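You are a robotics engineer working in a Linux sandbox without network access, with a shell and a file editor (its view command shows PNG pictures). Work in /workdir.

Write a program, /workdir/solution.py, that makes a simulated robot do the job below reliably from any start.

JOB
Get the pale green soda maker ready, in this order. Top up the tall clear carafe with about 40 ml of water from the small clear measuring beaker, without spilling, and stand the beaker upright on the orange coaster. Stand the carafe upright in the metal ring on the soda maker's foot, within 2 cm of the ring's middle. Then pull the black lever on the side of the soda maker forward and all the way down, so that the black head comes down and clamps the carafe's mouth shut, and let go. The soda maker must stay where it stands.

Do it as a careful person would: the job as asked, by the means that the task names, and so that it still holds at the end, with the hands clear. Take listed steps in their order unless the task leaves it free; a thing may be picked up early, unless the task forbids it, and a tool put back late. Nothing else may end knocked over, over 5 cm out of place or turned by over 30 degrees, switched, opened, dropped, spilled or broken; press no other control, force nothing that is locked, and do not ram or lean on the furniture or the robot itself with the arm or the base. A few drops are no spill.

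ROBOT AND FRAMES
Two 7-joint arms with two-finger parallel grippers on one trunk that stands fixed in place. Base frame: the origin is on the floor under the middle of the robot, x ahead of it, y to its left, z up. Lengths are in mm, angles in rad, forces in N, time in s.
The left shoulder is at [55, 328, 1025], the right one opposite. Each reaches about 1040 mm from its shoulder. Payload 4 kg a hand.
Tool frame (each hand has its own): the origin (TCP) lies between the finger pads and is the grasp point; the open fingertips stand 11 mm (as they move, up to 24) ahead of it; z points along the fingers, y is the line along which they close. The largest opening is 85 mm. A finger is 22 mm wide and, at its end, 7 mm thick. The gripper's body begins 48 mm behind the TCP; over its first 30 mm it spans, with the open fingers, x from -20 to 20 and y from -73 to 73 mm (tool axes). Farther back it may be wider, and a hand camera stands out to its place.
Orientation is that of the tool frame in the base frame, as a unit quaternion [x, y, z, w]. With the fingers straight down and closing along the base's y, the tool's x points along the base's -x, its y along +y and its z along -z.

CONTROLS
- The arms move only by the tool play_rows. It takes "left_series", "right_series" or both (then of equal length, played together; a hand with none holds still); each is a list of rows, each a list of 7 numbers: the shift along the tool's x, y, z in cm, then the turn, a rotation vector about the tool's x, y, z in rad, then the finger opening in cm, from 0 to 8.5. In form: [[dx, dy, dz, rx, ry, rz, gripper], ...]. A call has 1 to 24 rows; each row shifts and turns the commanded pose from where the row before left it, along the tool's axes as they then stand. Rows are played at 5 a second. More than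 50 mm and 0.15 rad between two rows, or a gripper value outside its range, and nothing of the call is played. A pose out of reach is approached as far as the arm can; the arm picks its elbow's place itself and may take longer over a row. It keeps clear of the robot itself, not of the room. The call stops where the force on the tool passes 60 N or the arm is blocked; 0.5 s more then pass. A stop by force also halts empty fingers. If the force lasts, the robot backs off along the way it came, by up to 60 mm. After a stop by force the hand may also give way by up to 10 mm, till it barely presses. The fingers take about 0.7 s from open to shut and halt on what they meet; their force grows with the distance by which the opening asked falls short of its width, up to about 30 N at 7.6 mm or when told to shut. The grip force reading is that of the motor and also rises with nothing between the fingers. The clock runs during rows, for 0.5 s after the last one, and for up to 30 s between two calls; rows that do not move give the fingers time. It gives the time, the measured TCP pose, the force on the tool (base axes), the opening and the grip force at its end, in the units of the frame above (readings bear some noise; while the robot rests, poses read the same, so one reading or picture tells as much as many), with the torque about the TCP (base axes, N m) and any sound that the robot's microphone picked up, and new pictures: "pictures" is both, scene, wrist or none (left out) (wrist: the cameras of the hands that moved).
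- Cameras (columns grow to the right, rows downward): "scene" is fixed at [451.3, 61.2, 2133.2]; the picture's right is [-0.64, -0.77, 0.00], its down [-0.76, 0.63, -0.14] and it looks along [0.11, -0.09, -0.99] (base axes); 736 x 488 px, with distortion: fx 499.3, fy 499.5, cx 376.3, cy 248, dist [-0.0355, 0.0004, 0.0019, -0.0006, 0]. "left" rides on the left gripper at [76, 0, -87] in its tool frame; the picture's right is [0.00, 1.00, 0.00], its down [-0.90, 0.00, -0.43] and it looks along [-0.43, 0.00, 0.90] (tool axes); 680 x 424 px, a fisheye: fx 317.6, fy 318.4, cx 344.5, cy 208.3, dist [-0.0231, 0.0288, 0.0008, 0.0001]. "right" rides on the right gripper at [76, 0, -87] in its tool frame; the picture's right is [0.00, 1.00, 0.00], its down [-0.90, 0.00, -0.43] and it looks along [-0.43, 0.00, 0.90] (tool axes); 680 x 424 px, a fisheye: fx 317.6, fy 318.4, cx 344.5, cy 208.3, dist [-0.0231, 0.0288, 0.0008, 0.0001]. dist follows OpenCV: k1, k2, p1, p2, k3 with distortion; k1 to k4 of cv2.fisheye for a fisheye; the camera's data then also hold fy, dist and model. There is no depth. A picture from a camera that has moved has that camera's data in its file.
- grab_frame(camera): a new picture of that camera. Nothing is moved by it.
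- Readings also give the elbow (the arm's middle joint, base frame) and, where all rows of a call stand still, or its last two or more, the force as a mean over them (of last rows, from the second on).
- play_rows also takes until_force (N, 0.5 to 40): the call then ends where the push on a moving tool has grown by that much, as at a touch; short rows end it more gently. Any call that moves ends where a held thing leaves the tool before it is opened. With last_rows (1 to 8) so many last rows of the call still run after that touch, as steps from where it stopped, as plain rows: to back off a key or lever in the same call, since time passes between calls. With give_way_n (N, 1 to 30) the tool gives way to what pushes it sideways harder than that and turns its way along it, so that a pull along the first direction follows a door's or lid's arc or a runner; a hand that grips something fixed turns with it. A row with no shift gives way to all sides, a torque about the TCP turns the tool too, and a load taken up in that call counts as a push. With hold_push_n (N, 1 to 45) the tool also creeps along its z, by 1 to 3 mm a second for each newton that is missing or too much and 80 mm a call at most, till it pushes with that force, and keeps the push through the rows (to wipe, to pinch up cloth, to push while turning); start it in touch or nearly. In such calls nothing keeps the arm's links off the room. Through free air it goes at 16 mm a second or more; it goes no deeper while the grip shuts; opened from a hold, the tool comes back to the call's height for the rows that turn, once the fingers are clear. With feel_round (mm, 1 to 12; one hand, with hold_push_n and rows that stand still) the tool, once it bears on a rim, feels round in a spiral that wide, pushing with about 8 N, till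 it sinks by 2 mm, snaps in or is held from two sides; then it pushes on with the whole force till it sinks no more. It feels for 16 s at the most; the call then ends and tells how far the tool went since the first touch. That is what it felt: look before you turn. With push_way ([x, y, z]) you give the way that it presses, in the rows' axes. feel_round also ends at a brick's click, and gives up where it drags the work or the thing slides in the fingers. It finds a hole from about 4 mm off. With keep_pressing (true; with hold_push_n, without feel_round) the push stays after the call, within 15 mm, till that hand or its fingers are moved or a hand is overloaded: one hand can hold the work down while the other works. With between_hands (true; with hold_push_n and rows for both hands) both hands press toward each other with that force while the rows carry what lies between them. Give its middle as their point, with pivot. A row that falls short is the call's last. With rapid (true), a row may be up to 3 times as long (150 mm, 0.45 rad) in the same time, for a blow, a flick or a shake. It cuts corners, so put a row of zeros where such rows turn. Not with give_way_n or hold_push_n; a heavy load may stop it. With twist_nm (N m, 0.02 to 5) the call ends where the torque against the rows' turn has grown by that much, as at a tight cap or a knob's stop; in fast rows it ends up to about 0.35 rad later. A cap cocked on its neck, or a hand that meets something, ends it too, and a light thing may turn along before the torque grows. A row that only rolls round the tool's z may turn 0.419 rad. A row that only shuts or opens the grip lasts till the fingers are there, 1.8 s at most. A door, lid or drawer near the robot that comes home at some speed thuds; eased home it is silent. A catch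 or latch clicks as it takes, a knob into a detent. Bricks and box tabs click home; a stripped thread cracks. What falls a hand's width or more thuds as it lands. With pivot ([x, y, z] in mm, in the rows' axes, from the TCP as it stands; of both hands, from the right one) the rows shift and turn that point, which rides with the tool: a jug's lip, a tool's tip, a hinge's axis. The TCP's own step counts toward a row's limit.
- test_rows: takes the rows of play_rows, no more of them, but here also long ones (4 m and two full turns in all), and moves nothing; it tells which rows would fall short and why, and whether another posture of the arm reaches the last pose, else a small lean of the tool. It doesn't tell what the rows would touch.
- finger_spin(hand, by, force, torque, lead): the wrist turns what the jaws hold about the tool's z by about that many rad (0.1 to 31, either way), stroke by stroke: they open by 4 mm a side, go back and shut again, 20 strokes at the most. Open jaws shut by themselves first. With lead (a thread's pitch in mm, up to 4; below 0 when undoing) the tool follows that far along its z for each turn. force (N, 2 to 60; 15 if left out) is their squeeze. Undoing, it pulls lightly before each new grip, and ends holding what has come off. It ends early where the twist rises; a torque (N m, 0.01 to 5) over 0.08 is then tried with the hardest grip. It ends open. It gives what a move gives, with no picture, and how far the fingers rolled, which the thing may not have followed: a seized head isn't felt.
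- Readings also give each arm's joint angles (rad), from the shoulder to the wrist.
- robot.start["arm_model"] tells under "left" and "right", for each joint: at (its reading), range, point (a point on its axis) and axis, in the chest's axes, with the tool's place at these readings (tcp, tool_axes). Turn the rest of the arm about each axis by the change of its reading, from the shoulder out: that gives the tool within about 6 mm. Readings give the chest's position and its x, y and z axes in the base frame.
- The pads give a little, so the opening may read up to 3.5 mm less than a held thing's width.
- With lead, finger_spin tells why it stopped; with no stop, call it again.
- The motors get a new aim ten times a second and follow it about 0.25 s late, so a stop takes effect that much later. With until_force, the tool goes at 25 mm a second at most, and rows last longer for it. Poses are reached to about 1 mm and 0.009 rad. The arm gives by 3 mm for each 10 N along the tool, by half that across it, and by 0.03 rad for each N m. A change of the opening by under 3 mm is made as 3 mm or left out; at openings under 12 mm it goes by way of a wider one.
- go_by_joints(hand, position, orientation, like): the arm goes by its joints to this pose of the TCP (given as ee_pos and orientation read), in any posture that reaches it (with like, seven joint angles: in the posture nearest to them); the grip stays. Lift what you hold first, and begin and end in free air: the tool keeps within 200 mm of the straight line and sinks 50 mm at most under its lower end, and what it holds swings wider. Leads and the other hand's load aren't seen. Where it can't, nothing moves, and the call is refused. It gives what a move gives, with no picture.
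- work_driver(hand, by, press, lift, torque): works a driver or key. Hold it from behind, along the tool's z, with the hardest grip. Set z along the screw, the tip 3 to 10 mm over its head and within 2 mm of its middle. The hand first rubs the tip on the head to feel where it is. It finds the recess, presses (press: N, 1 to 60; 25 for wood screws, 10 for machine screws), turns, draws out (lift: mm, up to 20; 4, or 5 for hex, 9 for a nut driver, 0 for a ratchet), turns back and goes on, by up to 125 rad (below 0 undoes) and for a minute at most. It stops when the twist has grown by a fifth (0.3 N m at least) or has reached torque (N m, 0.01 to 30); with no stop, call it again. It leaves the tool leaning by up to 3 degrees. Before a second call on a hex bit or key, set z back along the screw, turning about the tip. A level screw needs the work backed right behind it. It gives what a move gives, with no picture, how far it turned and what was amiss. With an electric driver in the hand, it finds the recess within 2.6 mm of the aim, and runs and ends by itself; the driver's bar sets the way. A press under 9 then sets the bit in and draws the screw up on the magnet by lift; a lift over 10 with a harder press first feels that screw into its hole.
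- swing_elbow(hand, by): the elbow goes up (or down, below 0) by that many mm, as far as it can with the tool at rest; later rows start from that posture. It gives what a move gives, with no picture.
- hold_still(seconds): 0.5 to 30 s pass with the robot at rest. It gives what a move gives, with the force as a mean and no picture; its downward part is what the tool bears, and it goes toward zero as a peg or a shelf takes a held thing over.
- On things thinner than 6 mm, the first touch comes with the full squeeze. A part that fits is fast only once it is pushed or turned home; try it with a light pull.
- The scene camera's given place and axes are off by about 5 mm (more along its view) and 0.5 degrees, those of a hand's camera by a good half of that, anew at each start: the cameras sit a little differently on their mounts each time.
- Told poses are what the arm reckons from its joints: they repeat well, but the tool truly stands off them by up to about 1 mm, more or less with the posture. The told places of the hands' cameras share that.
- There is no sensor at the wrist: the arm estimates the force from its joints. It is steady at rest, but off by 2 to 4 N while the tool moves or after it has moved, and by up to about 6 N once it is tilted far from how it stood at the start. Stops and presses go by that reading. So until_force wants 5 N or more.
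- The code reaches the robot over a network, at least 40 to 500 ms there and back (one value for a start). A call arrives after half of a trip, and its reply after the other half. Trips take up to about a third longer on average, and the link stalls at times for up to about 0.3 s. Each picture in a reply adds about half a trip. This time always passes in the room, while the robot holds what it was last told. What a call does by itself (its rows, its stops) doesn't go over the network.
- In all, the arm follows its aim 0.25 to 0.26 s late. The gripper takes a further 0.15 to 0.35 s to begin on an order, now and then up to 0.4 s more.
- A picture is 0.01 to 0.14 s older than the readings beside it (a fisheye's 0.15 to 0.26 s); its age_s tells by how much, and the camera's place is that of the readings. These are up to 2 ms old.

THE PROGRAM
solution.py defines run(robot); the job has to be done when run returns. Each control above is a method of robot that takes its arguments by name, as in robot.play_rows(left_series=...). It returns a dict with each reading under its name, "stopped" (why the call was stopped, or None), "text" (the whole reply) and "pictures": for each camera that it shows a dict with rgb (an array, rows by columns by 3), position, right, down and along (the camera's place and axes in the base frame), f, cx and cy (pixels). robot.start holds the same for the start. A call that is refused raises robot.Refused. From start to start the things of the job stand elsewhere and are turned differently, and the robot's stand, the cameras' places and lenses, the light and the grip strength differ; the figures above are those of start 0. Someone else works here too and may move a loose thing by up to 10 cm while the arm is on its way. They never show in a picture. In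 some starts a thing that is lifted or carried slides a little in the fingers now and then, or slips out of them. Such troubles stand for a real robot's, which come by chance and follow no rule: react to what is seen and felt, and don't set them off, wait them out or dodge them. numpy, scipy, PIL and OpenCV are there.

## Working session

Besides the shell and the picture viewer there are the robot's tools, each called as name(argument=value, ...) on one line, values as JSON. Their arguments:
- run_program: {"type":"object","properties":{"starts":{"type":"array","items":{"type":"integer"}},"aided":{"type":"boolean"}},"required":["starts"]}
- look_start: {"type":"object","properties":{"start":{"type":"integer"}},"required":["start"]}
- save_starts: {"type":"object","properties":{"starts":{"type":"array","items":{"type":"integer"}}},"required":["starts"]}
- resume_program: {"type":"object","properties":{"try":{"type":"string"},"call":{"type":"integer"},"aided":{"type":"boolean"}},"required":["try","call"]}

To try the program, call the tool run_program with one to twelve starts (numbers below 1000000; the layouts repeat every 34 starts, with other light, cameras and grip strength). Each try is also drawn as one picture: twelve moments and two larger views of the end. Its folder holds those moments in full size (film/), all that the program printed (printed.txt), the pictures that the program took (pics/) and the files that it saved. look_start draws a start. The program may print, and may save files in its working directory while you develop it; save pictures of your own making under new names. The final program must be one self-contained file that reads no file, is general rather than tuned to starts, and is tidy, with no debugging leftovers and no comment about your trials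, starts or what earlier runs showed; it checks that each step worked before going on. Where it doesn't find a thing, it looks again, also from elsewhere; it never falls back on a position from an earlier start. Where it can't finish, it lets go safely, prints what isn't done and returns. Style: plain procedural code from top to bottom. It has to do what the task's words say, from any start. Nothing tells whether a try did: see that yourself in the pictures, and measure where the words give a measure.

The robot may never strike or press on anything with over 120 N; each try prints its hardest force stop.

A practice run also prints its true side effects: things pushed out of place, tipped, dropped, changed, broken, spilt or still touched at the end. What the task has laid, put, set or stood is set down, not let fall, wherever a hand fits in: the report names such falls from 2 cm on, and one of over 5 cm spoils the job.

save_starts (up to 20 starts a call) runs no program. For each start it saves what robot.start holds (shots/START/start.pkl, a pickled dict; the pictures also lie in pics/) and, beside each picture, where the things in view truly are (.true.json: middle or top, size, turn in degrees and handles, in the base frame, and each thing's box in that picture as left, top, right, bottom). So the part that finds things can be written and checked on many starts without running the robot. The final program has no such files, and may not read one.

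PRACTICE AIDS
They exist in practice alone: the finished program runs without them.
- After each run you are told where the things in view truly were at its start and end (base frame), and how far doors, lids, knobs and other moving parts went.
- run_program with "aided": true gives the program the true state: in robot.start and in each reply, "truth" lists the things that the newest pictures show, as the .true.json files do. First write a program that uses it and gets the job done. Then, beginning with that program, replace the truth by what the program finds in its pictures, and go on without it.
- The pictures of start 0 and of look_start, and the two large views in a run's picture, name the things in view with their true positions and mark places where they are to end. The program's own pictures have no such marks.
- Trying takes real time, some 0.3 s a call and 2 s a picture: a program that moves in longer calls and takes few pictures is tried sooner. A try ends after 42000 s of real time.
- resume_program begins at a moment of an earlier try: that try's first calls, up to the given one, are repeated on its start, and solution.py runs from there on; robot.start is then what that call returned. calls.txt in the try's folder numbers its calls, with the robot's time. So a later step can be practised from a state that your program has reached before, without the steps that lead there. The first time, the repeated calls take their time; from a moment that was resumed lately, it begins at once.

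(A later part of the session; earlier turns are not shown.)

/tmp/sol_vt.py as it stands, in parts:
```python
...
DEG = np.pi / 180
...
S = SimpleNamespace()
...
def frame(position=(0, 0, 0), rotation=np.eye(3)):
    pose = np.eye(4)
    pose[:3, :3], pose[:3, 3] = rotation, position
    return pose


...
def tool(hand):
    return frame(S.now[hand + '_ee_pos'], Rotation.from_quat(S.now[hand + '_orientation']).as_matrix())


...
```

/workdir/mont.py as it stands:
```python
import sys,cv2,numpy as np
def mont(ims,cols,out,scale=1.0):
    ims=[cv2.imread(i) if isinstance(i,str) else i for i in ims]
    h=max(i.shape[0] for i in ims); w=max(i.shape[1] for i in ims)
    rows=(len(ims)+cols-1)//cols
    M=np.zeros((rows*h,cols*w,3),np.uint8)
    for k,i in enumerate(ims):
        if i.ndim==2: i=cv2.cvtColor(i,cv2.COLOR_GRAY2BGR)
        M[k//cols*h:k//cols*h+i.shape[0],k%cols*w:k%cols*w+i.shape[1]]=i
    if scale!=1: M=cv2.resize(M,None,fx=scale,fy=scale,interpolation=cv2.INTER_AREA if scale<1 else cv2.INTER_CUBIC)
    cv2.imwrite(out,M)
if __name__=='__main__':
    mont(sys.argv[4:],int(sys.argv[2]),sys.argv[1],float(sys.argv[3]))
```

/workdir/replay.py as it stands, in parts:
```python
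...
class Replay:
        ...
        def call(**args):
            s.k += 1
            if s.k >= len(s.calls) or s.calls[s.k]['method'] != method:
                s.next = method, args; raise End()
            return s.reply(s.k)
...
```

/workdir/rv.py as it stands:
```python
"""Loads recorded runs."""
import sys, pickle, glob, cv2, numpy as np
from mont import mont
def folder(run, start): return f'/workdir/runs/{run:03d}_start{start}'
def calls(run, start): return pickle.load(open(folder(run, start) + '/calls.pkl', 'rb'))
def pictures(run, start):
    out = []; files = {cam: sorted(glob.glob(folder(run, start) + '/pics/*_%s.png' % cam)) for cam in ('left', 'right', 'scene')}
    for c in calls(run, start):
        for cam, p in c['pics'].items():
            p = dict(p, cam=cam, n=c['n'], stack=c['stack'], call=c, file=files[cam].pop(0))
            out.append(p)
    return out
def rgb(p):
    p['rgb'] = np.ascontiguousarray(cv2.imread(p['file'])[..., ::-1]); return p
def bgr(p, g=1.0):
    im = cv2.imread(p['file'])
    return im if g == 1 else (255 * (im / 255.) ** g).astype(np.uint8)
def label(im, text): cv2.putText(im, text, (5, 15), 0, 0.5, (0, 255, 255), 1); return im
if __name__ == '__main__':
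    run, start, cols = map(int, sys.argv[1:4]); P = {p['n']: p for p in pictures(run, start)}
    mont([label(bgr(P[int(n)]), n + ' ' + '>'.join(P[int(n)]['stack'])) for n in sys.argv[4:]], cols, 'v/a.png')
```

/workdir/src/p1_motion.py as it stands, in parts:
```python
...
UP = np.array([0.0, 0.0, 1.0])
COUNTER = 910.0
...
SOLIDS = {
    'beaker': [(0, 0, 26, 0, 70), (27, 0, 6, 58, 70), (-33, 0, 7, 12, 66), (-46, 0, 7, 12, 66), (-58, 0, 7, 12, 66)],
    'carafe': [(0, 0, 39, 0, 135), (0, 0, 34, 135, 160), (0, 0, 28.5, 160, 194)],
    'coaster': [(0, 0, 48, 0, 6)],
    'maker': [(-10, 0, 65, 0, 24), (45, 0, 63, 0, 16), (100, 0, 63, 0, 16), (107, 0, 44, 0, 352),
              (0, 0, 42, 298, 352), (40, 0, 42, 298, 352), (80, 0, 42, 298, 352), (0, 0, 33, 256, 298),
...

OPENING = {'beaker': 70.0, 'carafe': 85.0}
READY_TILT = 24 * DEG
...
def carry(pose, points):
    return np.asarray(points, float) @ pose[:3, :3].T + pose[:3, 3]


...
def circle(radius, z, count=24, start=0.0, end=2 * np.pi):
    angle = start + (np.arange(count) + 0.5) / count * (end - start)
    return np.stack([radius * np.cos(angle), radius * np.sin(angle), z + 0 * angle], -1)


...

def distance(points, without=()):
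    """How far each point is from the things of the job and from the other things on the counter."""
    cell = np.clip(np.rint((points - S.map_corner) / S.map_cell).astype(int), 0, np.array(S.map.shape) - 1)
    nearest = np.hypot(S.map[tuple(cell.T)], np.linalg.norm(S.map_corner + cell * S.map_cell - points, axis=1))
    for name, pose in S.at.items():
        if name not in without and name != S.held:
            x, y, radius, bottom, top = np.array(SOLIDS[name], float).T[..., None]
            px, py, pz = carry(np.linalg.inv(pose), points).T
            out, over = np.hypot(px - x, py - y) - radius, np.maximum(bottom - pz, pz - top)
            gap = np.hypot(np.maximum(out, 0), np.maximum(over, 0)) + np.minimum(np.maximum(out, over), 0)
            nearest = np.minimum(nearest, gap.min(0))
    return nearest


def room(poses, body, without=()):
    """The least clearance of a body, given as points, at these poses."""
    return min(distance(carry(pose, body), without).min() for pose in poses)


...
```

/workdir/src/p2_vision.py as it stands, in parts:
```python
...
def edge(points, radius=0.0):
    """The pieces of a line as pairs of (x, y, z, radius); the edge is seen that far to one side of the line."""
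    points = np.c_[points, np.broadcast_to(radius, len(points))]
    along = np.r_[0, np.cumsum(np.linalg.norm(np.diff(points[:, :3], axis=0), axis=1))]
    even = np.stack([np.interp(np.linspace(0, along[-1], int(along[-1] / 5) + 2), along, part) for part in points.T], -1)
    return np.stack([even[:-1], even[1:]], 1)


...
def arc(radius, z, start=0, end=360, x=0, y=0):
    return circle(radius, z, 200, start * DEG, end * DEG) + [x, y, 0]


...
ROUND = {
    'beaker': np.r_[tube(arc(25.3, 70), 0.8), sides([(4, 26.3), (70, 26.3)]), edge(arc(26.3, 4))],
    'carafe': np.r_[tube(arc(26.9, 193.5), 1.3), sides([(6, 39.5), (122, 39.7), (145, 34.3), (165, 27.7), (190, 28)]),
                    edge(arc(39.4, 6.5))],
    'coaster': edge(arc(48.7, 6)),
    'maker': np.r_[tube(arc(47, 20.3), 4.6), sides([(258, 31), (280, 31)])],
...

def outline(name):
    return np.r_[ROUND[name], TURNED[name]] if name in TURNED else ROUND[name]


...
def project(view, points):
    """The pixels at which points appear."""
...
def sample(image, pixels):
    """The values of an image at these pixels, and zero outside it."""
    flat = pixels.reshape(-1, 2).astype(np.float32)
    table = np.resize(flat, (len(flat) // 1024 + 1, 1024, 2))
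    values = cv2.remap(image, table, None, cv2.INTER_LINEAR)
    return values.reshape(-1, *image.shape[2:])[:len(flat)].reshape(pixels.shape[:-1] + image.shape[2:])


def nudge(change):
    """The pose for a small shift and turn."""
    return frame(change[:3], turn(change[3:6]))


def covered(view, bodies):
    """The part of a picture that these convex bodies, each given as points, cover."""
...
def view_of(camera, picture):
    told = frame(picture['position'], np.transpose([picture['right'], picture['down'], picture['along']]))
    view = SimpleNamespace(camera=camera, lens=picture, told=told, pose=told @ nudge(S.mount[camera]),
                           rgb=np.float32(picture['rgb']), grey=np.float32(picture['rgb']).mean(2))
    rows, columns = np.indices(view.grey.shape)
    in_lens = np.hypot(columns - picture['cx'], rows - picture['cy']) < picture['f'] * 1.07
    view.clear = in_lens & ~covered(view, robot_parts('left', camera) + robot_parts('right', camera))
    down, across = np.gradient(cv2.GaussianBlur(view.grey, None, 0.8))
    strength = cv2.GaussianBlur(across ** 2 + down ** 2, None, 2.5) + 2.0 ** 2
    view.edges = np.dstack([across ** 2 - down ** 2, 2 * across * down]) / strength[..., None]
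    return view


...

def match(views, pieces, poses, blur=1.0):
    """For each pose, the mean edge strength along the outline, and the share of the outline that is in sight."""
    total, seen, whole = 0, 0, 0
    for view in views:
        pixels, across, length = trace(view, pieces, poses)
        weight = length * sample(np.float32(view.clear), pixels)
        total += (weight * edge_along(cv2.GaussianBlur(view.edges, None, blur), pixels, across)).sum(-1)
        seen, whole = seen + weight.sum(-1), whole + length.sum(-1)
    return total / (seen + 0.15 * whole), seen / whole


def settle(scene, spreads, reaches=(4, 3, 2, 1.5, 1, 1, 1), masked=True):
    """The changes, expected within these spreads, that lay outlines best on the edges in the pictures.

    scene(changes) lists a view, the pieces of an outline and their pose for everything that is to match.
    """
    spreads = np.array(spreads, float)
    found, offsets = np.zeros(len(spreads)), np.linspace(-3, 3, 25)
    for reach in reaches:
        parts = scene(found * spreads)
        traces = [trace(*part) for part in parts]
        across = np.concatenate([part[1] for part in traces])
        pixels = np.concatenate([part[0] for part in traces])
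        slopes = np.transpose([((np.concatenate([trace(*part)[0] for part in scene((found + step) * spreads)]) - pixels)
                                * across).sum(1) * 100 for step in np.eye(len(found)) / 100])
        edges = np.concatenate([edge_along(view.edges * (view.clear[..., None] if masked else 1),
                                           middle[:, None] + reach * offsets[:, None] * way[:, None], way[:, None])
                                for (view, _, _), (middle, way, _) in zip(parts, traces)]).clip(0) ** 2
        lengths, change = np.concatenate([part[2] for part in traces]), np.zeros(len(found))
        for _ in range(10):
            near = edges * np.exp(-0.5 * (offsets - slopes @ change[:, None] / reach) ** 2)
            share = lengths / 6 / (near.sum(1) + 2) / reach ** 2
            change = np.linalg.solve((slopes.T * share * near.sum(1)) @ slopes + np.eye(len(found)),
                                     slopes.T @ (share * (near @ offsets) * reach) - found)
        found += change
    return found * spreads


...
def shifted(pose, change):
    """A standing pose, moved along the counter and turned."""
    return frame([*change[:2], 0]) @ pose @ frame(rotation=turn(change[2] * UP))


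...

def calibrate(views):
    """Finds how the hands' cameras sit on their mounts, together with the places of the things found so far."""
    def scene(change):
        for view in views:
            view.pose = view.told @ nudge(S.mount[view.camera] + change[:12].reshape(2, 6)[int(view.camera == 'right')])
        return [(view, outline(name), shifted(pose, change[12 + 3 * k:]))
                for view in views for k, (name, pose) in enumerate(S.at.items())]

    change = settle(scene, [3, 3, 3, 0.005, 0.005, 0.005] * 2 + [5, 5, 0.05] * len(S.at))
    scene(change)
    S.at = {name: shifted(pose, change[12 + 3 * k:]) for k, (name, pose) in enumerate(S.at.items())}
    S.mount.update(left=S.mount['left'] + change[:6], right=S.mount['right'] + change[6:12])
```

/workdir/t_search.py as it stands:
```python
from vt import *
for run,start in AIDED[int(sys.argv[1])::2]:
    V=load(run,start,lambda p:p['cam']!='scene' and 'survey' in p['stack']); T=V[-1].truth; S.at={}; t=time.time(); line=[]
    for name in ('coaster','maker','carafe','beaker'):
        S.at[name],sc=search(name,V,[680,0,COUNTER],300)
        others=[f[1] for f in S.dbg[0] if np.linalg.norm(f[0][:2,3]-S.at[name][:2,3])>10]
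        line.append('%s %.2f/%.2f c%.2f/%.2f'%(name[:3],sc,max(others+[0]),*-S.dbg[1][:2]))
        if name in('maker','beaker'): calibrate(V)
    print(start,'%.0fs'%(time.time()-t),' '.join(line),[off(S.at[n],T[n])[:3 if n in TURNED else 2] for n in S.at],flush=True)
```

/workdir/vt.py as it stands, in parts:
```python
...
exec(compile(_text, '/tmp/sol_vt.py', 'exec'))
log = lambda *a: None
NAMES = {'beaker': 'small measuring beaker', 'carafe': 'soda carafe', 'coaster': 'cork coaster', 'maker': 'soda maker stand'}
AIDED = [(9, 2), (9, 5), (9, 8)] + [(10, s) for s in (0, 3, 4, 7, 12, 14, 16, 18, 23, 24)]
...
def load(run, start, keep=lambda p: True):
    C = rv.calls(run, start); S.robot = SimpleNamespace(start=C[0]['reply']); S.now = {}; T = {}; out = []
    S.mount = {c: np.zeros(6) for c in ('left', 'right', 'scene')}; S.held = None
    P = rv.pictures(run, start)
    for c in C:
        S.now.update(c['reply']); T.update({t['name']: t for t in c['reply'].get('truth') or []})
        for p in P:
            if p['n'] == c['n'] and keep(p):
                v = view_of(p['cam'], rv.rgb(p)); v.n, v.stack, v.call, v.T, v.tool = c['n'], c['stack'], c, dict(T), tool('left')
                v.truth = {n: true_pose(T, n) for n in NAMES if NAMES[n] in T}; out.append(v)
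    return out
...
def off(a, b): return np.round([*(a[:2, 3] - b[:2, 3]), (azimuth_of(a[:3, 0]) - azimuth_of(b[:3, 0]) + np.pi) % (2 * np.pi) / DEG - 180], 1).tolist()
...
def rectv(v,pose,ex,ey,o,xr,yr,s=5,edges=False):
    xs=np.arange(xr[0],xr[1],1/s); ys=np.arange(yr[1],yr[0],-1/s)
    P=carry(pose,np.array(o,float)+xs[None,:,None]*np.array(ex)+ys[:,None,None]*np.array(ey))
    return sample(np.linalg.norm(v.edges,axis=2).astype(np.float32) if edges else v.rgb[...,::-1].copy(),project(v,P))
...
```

View /workdir/v/a.png

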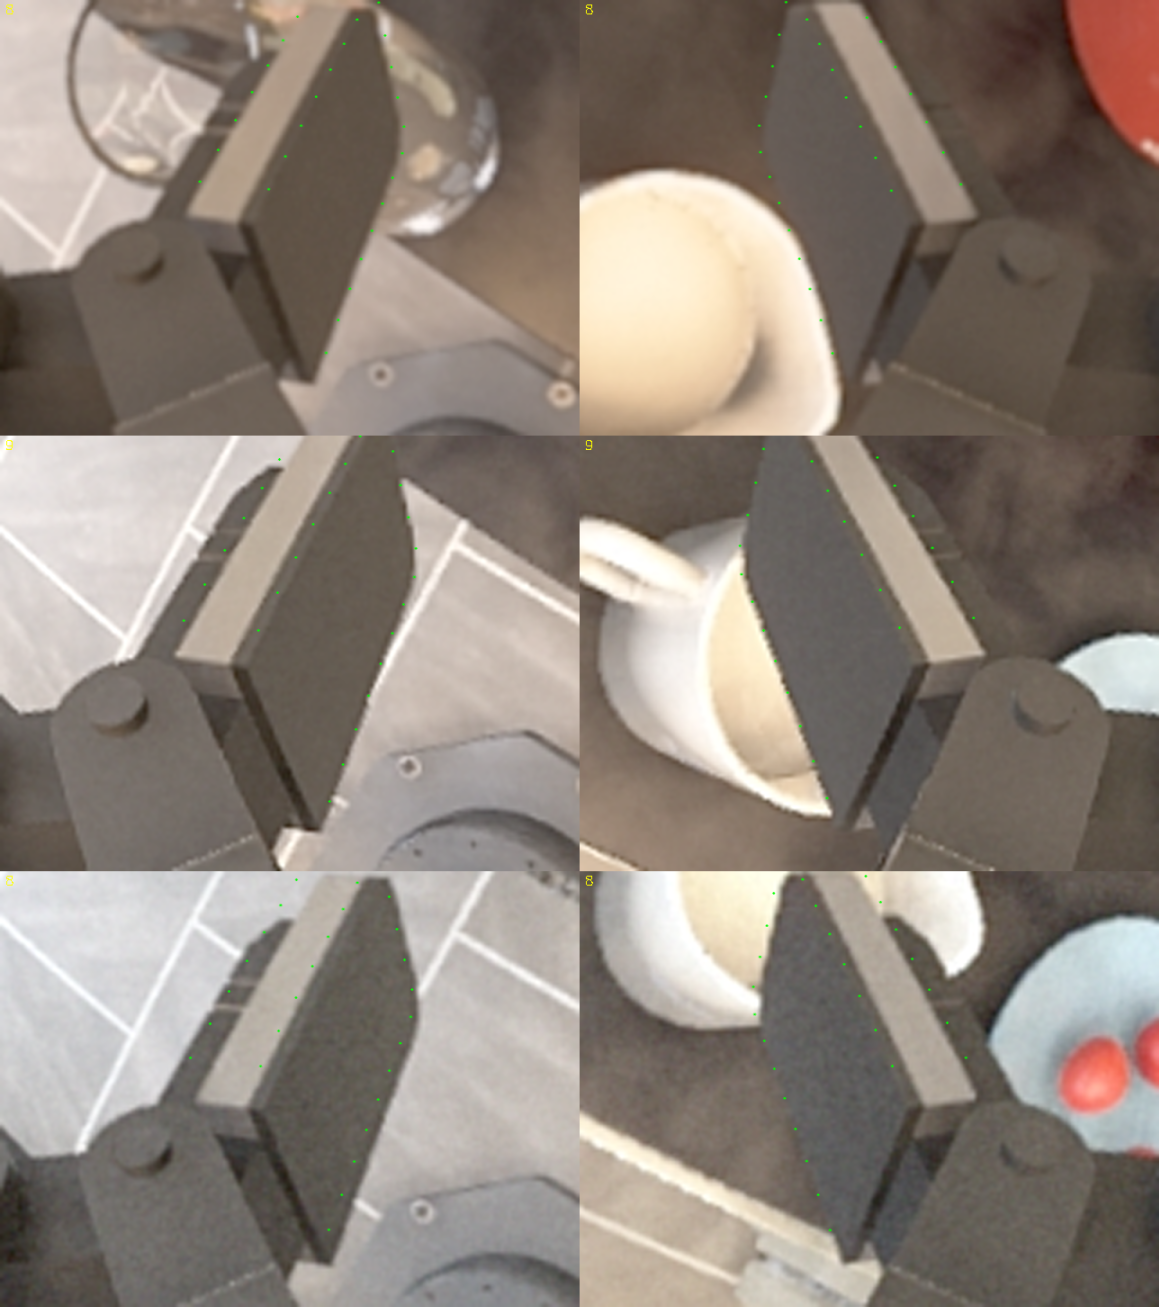

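```bash
cd /workdir; python - <<'EOF'
s=open('src/p2_vision.py').read()
s=s.replace('''

def outline(name):''','''FINGERS = np.concatenate([edge(np.array(line) * [1, side, 1]) for side in (1, -1) for line in (
    [[11, 43.7, -26.5], [11, 43.7, 11]], [[11, 43.7, 11], [11, 50, 11]], [[11, 50, 11], [11, 50, -26.5]],
    [[11, 50, -26.5], [11, 43.7, -26.5]], [[11, 42.5, 11], [-11, 42.5, 11]], [[-11, 42.5, 11], [-11, 42.5, -26.5]])])


def outline(name):''')
s=s.replace("reaches=(4, 3, 2, 1.5, 1, 1, 1), masked=True","reaches=(3, 2, 1.5, 1, 1)").replace("view.edges * (view.clear[..., None] if masked else 1),\n                                           middle","view.edges, middle")
s=s.replace("share = lengths / 6 /","share = lengths / S.L /")
s=s.replace("def match(views, pieces, poses, blur=1.0):","def match(views, pieces, poses, blur=1.0, masked=True):").replace("sample(np.float32(view.clear), pixels)","sample(np.float32(view.clear | (not masked)), pixels)")
s=s.replace("    rows, columns = np.indices","    view.tool = tool('right' if camera == 'right' else 'left')\n    rows, columns = np.indices")
s=s.replace("'coaster': edge(arc(48.7, 6)),","'coaster': edge(arc(45, 3), -3.6),")
a=s.index('def calibrate(')
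s=s[:a]+'''def find_mount(views):
    """Finds from the open fingers roughly how a hand's camera sits on its mount."""
    shifts = np.array([frame(shift) for shift in np.indices((15, 15, 15)).reshape(3, -1).T - 7.0])
    scores = sum(match([view], FINGERS, view.told @ np.linalg.inv(view.told @ shifts) @ view.tool, 1.5, False)[0]
                 for view in views)
    S.mount[views[0].camera][:3] = shifts[scores.argmax(), :3, 3]
    for view in views:
        view.pose = view.told @ shifts[scores.argmax()]


def calibrate(views):
    """Finds how the hands' cameras sit on their mounts, together with the places of the things found so far."""
    def scene(change):
        for view in views:
            view.pose = view.told @ nudge(S.mount[view.camera] + change[:12].reshape(2, 6)[int(view.camera == 'right')])
        return [(view, FINGERS, view.tool) for view in views] + [
            (view, outline(name), shifted(pose, change[12 + 3 * k:]))
            for view in views for k, (name, pose) in enumerate(S.at.items())]

    change = settle(scene, [3, 3, 3, 0.005, 0.005, 0.005] * 2 + [5, 5, 0.05] * len(S.at), (4, 3, 2, 1.5, 1, 1, 1))
    scene(change)
    S.at = {name: shifted(pose, change[12 + 3 * k:]) for k, (name, pose) in enumerate(S.at.items())}
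    S.mount.update(left=S.mount['left'] + change[:6], right=S.mount['right'] + change[6:12])
'''
open('src/p2_vision.py','w').write(s)
s=open('vt.py').read()
s=s.replace("v.call, v.T, v.tool = c['n'], c['stack'], c, dict(T), tool('left')","v.call, v.T, v.left = c['n'], c['stack'], c, dict(T), tool('left')").replace("log = lambda","S.L = 20\nlog = lambda")
open('vt.py','w').write(s)
EOF
cat > shapefit.py <<'EOF'
from vt import *
def rad(p,d,cx=0):
    p=p.copy(); q=p[...,:2]-[cx,0]; r=np.linalg.norm(q,axis=-1,keepdims=True); p[...,:2]+=q/np.maximum(r,1e-6)*d; return p
def thick(p,d): p=p.copy(); p[...,3]+=np.sign(p[...,3])*d; return p
def mv(p,x=0,y=0,z=0): return p+[x,y,z,0]
def fing(c):
    p=FINGERS.copy(); y=np.abs(p[...,1]); p[...,1]+=np.sign(p[...,1])*np.interp(y,[42.5,43.7,50],c[:3]); p[...,2]+=np.interp(p[...,2],[-26.5,11],c[3:5]); p[...,0]+=np.interp(p[...,0],[-11,11],c[5:7]); return p
R=[]
for run,start in AIDED:
    V=load(run,start,lambda p:p['cam']!='scene' and 'survey' in p['stack'])
    for cam in('left','right'): find_mount([v for v in V if v.camera==cam])
    c0=np.r_[S.mount['left'],S.mount['right']]; m0=c0.copy()
    def scene(c):
        out=[]
        for v in V:
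            v.pose=v.told@nudge((c0+c[:12])[:6] if v.camera=='left' else (c0+c[:12])[6:12])
            out+=[(v,fing(c[12:19]),v.tool),(v,mv(thick(rad(ROUND['coaster'],c[19]),c[20]),z=c[21]),v.truth['coaster'])]+[(v,outline(nm),v.truth[nm]) for nm in ('maker','carafe','beaker')]
        return out
    c0+=settle(lambda c:scene(np.r_[c,[0]*10]),[3,3,3,.005,.005,.005]*2,(4,3,2,1.5,1,1))
    c=settle(scene,[1,1,1,.002,.002,.002]*2+[.5]*7+[1.5]*3,(1,1,.7,.7,.7)); R.append(c[12:]); print(start,m0[[0,1,2,6,7,8]],np.round((c0+c[:12])/np.array([1,1,1,DEG,DEG,DEG]*2),1))
print(np.round(np.mean(R,0),2),np.round(np.std(R,0),2))
EOF
python shapefit.py
```

```text
2 [-2.  0.  0. -1.  1. -7.] [-3.2 -0.9 -0.  -0.7  0.2 -0.3 -1.4  1.6 -7.9  0.1  0.1 -0.2]
5 [ 1.  1. -2. -1.  0. -6.] [ 0.9  1.1 -1.8  0.   0.2  0.1 -1.8  0.3 -5.6 -0.   0.2 -0.3]
8 [ 0.  1.  1.  0.  0. -5.] [-0.5  1.  -0.5 -0.3  0.4  0.1 -0.6  0.7 -6.   0.2  0.4  0.3]
0 [-2.  0. -1.  2.  2. -2.] [-1.8 -0.5 -1.4 -0.2 -0.1 -0.3  0.7  2.2 -3.  -0.1  0.4 -0.5]
3 [ 2.  1. -1.  0.  0.  7.] [ 1.1  1.1 -1.4  0.1  0.4  0.  -0.7  0.3  7.9  0.2  0.  -0.2]
4 [ 2.  1.  3.  2. -1.  1.] [ 1.1  1.1  2.6 -0.   0.5 -0.1  1.7 -1.1  1.2 -0.3  0.2  0.1]
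7 [-3. -1.  4.  2.  2. -3.] [-3.7  0.2  4.  -0.1  0.4 -0.5  0.2  3.  -2.1 -0.1  0.6 -0.1]
12 [ 0.  1. -2. -1. -1.  2.] [-0.4  1.2 -2.4 -0.   0.1 -0.1 -2.3 -0.8  2.2 -0.2  0.2 -0.5]
14 [ 2. -1.  1. -1.  2.  7.] [ 1.4 -0.9  0.5  0.   0.6  0.3 -1.1  2.4  6.7 -0.2  0.2 -0. ]
16 [-2.  1.  2.  3. -2.  0.] [-2.7  0.8  1.5 -0.2  0.2  0.2  2.2 -1.6 -0.6 -0.1  0.4 -0. ]
18 [ 4. -1. -5.  0.  1.  0.] [ 3.  -0.9 -4.8  0.   0.4  0.  -0.6  0.8  0.  -0.2  0.2 -0.3]
23 [ 3.  0. -1.  0.  2.  0.] [ 2.3 -0.  -0.7 -0.2  0.  -0.2 -1.7  2.7 -0.1 -0.2  0.7  0. ]
24 [-3.  1. -3.  0. -2.  4.] [-3.1  1.6 -3.6  0.1  0.1  0.  -0.7 -1.9  3.9 -0.   0.4 -0.1]
[-0.02  0.75 -0.37  0.52 -0.53  0.3  -0.64 -0.22 -0.26  0.4 ] [0.17 0.32 0.37 0.33 0.47 0.33 0.4  0.12 0.1  0.23]
```

```bash
cd /workdir; python - <<'EOF'
s=open('src/p2_vision.py').read()
a=s.index('FINGERS = '); b=s.index('def outline(')
s=s[:a]+'''FINGERS = np.concatenate([edge(np.array(line) * [1, side, 1]) for side in (1, -1) for line in (
    [[10.5, 44.4, -26], [10.5, 44.4, 10.5]], [[10.5, 49.6, -26], [10.5, 49.6, 10.5]], [[10.5, 44.4, -26], [10.5, 49.6, -26]],
    [[10.5, 43, 10.5], [10.5, 49.6, 10.5]], [[10.5, 42.5, 10.5], [-10.7, 42.5, 10.5]], [[-10.7, 42.5, 10.5], [-10.7, 42.5, -26]])])


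'''+s[b:]
s=s.replace("edge(arc(45, 3), -3.6)","edge(arc(44.8, 3.4), -3.4)").replace("np.indices((15, 15, 15)).reshape(3, -1).T - 7.0","np.indices((19, 19, 19)).reshape(3, -1).T - 9.0").replace("[3, 3, 3, 0.005, 0.005, 0.005] * 2 + [5","[2, 2, 2, 0.006, 0.006, 0.006] * 2 + [5")
open('src/p2_vision.py','w').write(s)
EOF
cat > t_cal.py <<'EOF'
from vt import *
E={}
for run,start in AIDED:
    V=load(run,start,lambda p:p['cam']!='scene' and 'survey' in p['stack']); T=V[-1].truth
    for cam in('left','right'): find_mount([v for v in V if v.camera==cam])
    m0={k:v.copy() for k,v in S.mount.items()}
    for L in (6,20,60,200):
        S.L=L; S.mount=dict(m0); S.at={n:shifted(T[n],[2,-2,0.02]) for n in NAMES}; calibrate(V)
        E.setdefault(L,[]).append([off(S.at[n],T[n]) for n in NAMES])
for L,e in E.items(): e=np.array(e); print(L,np.round(e.mean(0),1).tolist(),np.round(e.std(0),1).tolist(),np.abs(e[...,:2]).max())
EOF
python t_cal.py
```

```text
6 [[0.1, 0.7, -0.5], [0.1, 0.4, 1.2], [-0.4, 0.6, 1.1], [-0.7, 0.7, 0.0]] [[1.3, 1.0, 1.1], [0.7, 0.6, 0.0], [1.4, 0.8, 0.0], [1.1, 0.9, 0.1]] 3.2
20 [[0.2, 0.7, -0.3], [0.2, 0.4, 1.1], [-0.2, 0.6, 1.1], [-0.6, 0.7, 0.0]] [[1.3, 1.0, 0.9], [0.7, 0.6, 0.0], [1.3, 0.8, 0.0], [1.0, 0.8, 0.1]] 3.1
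60 [[0.4, 0.7, 0.1], [0.4, 0.4, 1.1], [0.2, 0.5, 1.1], [-0.3, 0.6, 0.0]] [[1.2, 0.9, 0.6], [0.6, 0.5, 0.0], [1.1, 0.7, 0.0], [0.9, 0.8, 0.1]] 3.0
200 [[0.8, 0.6, 0.5], [0.6, 0.4, 1.1], [0.9, 0.2, 1.1], [0.1, 0.4, 0.1]] [[1.0, 0.8, 0.3], [0.5, 0.4, 0.0], [0.8, 0.6, 0.0], [0.7, 0.7, 0.2]] 3.0
```

```bash
cd /workdir; sed -i 's#lengths / S.L /#lengths / 40 /#' src/p2_vision.py; cat >> src/p2_vision.py <<'EOF'


# ---------------------------------------------------------------- the other things on the counter

def bare_counter(view, ground):
    """Which of these points on the counter a view shows as bare and dark, and which it shows at all."""
    things = [carry(pose, np.r_[circle(radius + 3, bottom), circle(radius + 3, top)] + [x, y, 0])
              for name, pose in S.at.items() for x, y, radius, bottom, top in SOLIDS[name]]
    pixels = project(view, ground)
    seen = sample(np.float32(view.clear & ~covered(view, things)), pixels) > 0.99
    colour = sample(cv2.GaussianBlur(view.rgb, None, 1), pixels)
    between = seen & np.any([np.linalg.norm(ground - pose[:3, 3], axis=-1) < 130 for pose in S.at.values()], 0)
    usual = np.median(colour[between], 0)
    ratio = (colour + 12) / (usual + 12)
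    return seen & (ratio.mean(-1) < 1.9) & (ratio.max(-1) < 1.3 * ratio.min(-1)), seen


def map_counter(views):
    """Maps how far each point is from the other things: whatever lies before bare counter in a picture is air."""
    xs, ys, zs = [MAP_CORNER[axis] + MAP_CELL * np.arange(count) for axis, count in enumerate(MAP_SIZE)]
    fine = 2.5
    ground = np.dstack(np.broadcast_arrays(np.arange(xs[0], xs[-1], fine)[:, None], np.arange(ys[0], ys[-1], fine), COUNTER))
    bare, seen = np.swapaxes([bare_counter(view, ground) for view in views], 0, 1)
    sure = (bare.sum(0) >= 2) & (bare.sum(0) > 0.45 * seen.sum(0))
    S.dbg = bare, seen, sure
EOF
sed -i 's/^OPENING = /MAP_CORNER, MAP_CELL, MAP_SIZE = np.array([-150.0, -750, COUNTER + 5]), 10.0, (130, 150, 70)\n\nOPENING = /' src/p1_motion.py
cat > t_map.py <<'EOF'
from vt import *
run,start=int(sys.argv[1]),int(sys.argv[2])
V=load(run,start,lambda p:'survey' in p['stack'] or p['cam']=='scene' and p['n']==0); H=[v for v in V if v.camera!='scene']; T=V[-1].truth
for cam in('left','right'): find_mount([v for v in V if v.camera==cam])
S.at={n:T[n] for n in NAMES}; calibrate(H); map_counter(V); bare,seen,sure=S.dbg
ims=[]
for v,b,s in zip(V,bare,seen):
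    im=(255*(rectv(v,np.eye(4),[0,1,0],[1,0,0],[0,0,910],(-750,740),(-152.5,1137.5),0.4)/255)**.6)[::-1]
    im[~s]*=.4; im[b]=im[b]*[.6,1.3,.6]+[0,30,0]; ims.append(im.clip(0,255).astype(np.uint8)[::-1,::-1][:340,60:-60])
ims.append(np.uint8(bare.sum(0)*15+sure*120)[::-1,::-1][:340,60:-60])
mont(ims,3,'v/a.png')
EOF
python t_map.py 10 3
```

```text
(no output)
```

View /workdir/v/a.png

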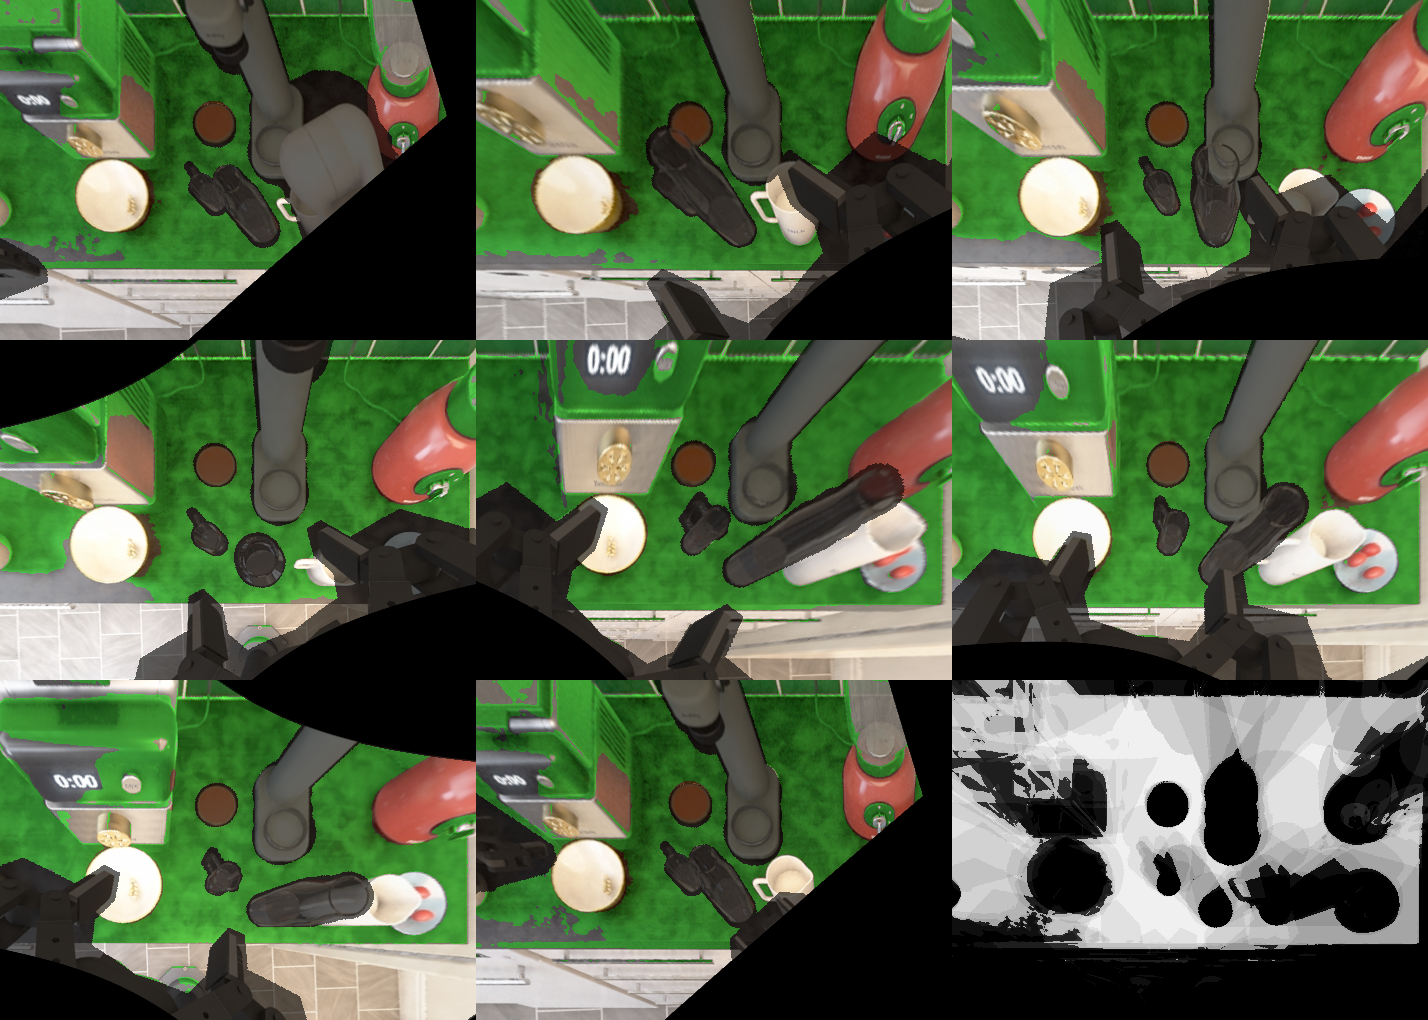

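```bash
cd /workdir; python - <<'EOF'
s=open('src/p2_vision.py').read()
a=s.index('def map_counter(')
s=s[:a]+'''def map_counter(views):
    """Maps how far each point is from the other things: what lies before bare counter in a picture is air.

    Dark appliances pass for counter, so what stands at the back is taken to be tall and to reach to the wall.
    """
    cells = MAP_CORNER + MAP_CELL * np.moveaxis(np.indices(MAP_SIZE), 0, -1)
    x, y, z = np.moveaxis(cells, -1, 0)
    ground = np.dstack([*(MAP_CORNER[:2, None, None] + np.indices(np.multiply(MAP_SIZE[:2], 4)) * MAP_CELL / 4)])
    bare, seen = np.swapaxes([bare_counter(view, np.insert(ground, 2, COUNTER, -1)) for view in views], 0, 1)
    counter = ndimage.binary_opening((bare.sum(0) >= 2) & (bare.sum(0) > 0.35 * seen.sum(0)), iterations=2)
    parts = ndimage.label(counter)[0]
    counter = parts == np.bincount(parts[counter]).argmax()
    air = np.zeros(MAP_SIZE, bool)
    for view, shown in zip(views, bare & counter):
        eye = view.pose[:3, 3]
        behind = eye + (cells - eye) * ((eye[2] - COUNTER) / np.maximum(eye[2] - z, 1))[..., None]
        air |= sample(np.float32(shown), (behind - MAP_CORNER)[..., 1::-1] * 4 / MAP_CELL) > 0.5

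    rows = counter.sum(0) > 40
    front = np.percentile(ground[counter.argmax(0)[rows], 0, 0], 25)
    beside = (y < ground[0, rows, 1].min()) | (y > ground[0, rows, 1].max())
    air |= x < np.where(beside, front - 130, front + 15)
    for name, pose in S.at.items():
        air[:, :, :30] |= gap_to(name, pose, cells[:, :, :30].reshape(-1, 3)).reshape(*MAP_SIZE[:2], 30) < 12
    full = np.zeros(MAP_SIZE, bool)
    full[..., 0] = ndimage.binary_opening(~air[..., 0], np.ones((4, 4)), border_value=1)
    for level in range(1, MAP_SIZE[2]):
        full[..., level] = ~air[..., level] & ndimage.maximum_filter(full[..., level - 1], 3 if level < 10 else 1)
    full |= np.maximum.accumulate(full[..., :1] & (x > front + 245), 0) | (x > front + 280) & (z > COUNTER + 500)
    full |= (x < -15) & (abs(y) < 50) | (x < 45) & (abs(y) < 120) & (z > 1420)
    S.map = ndimage.distance_transform_edt(~full) * MAP_CELL - 5
    S.counter_places = cells[::2, ::2, 0][((x > front + 60) & (x < front + 260) & ~beside)[::2, ::2, 0]] - 5 * UP
    S.dbg = bare, seen, counter, full, front
'''
open('src/p2_vision.py','w').write(s)
s=open('src/p1_motion.py').read()
a=s.index('def distance('); b=s.index('def room(')
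s=s[:a]+'''def gap_to(name, pose, points):
    """How far each point is from a thing of the job."""
    x, y, radius, bottom, top = np.array(SOLIDS[name], float).T[..., None]
    px, py, pz = carry(np.linalg.inv(pose), points).T
    out, over = np.hypot(px - x, py - y) - radius, np.maximum(bottom - pz, pz - top)
    return (np.hypot(np.maximum(out, 0), np.maximum(over, 0)) + np.minimum(np.maximum(out, over), 0)).min(0)


def distance(points, without=()):
    """How far each point is from the things of the job and from the other things on the counter."""
    cell = np.clip(np.rint((points - MAP_CORNER) / MAP_CELL).astype(int), 0, np.array(MAP_SIZE) - 1)
    others = np.hypot(S.map[tuple(cell.T)].clip(0), np.maximum(points[:, 2] - MAP_CORNER[2] - MAP_CELL * MAP_SIZE[2], 0))
    return np.min([others] + [gap_to(name, pose, points) for name, pose in S.at.items()
                              if name not in without and name != S.held], 0)


'''+s[b:]
open('src/p1_motion.py','w').write(s)
EOF
cat > t_map.py <<'EOF'
from vt import *
ims=[]
for run,start in (AIDED[:12] if len(sys.argv)<2 else [tuple(map(int,a.split('_'))) for a in sys.argv[1:]]):
    V=load(run,start,lambda p:'survey' in p['stack'] or p['cam']=='scene' and p['n']==0); H=[v for v in V if v.camera!='scene']; T=V[-1].truth or V[-1].call['at']
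    for cam in('left','right'): find_mount([v for v in V if v.camera==cam])
    S.at={n:T[n] for n in NAMES}; calibrate(H); t=time.time(); map_counter(V); bare,seen,counter,full,front=S.dbg
    top=(full[...,:48]*np.arange(1,49)).max(2); im=cv2.applyColorMap(np.uint8(top*5.3),cv2.COLORMAP_TURBO); im[top==0]=0
    im=cv2.resize(im,None,fx=4,fy=4,interpolation=cv2.INTER_NEAREST); sx,sy=T['maker'][:2,3]
    P=lambda x,y:(int((y+755)*.4),int((x+155)*.4))
    for x,y,r in ((-185,-110,45),(-185,-45,20),(-140,380,85),(55,-310,85),(-175,-310,75)): cv2.circle(im,P(sx+x,sy+y),int(r*.4),(255,255,255))
    cv2.rectangle(im,P(sx-52,sy+277),P(sx+300,sy+490),(255,255,255))
    for n in NAMES: cv2.circle(im,P(*T[n][:2,3]),int(SOLIDS[n][0][2]*.4),(0,255,0))
    c=P(sx,sy); im=np.pad(im,((99,99),(99,99),(0,0)))[c[1]+99-170:c[1]+99+120,c[0]+99-210:c[0]+99+230]
    ims.append(rv.label(np.ascontiguousarray(im[::-1,::-1]),'%d front %d %.1fs'%(start,front-sx,time.time()-t)))
mont(ims,3,'v/a.png')
EOF
python t_map.py
```

```text
(no output)
```

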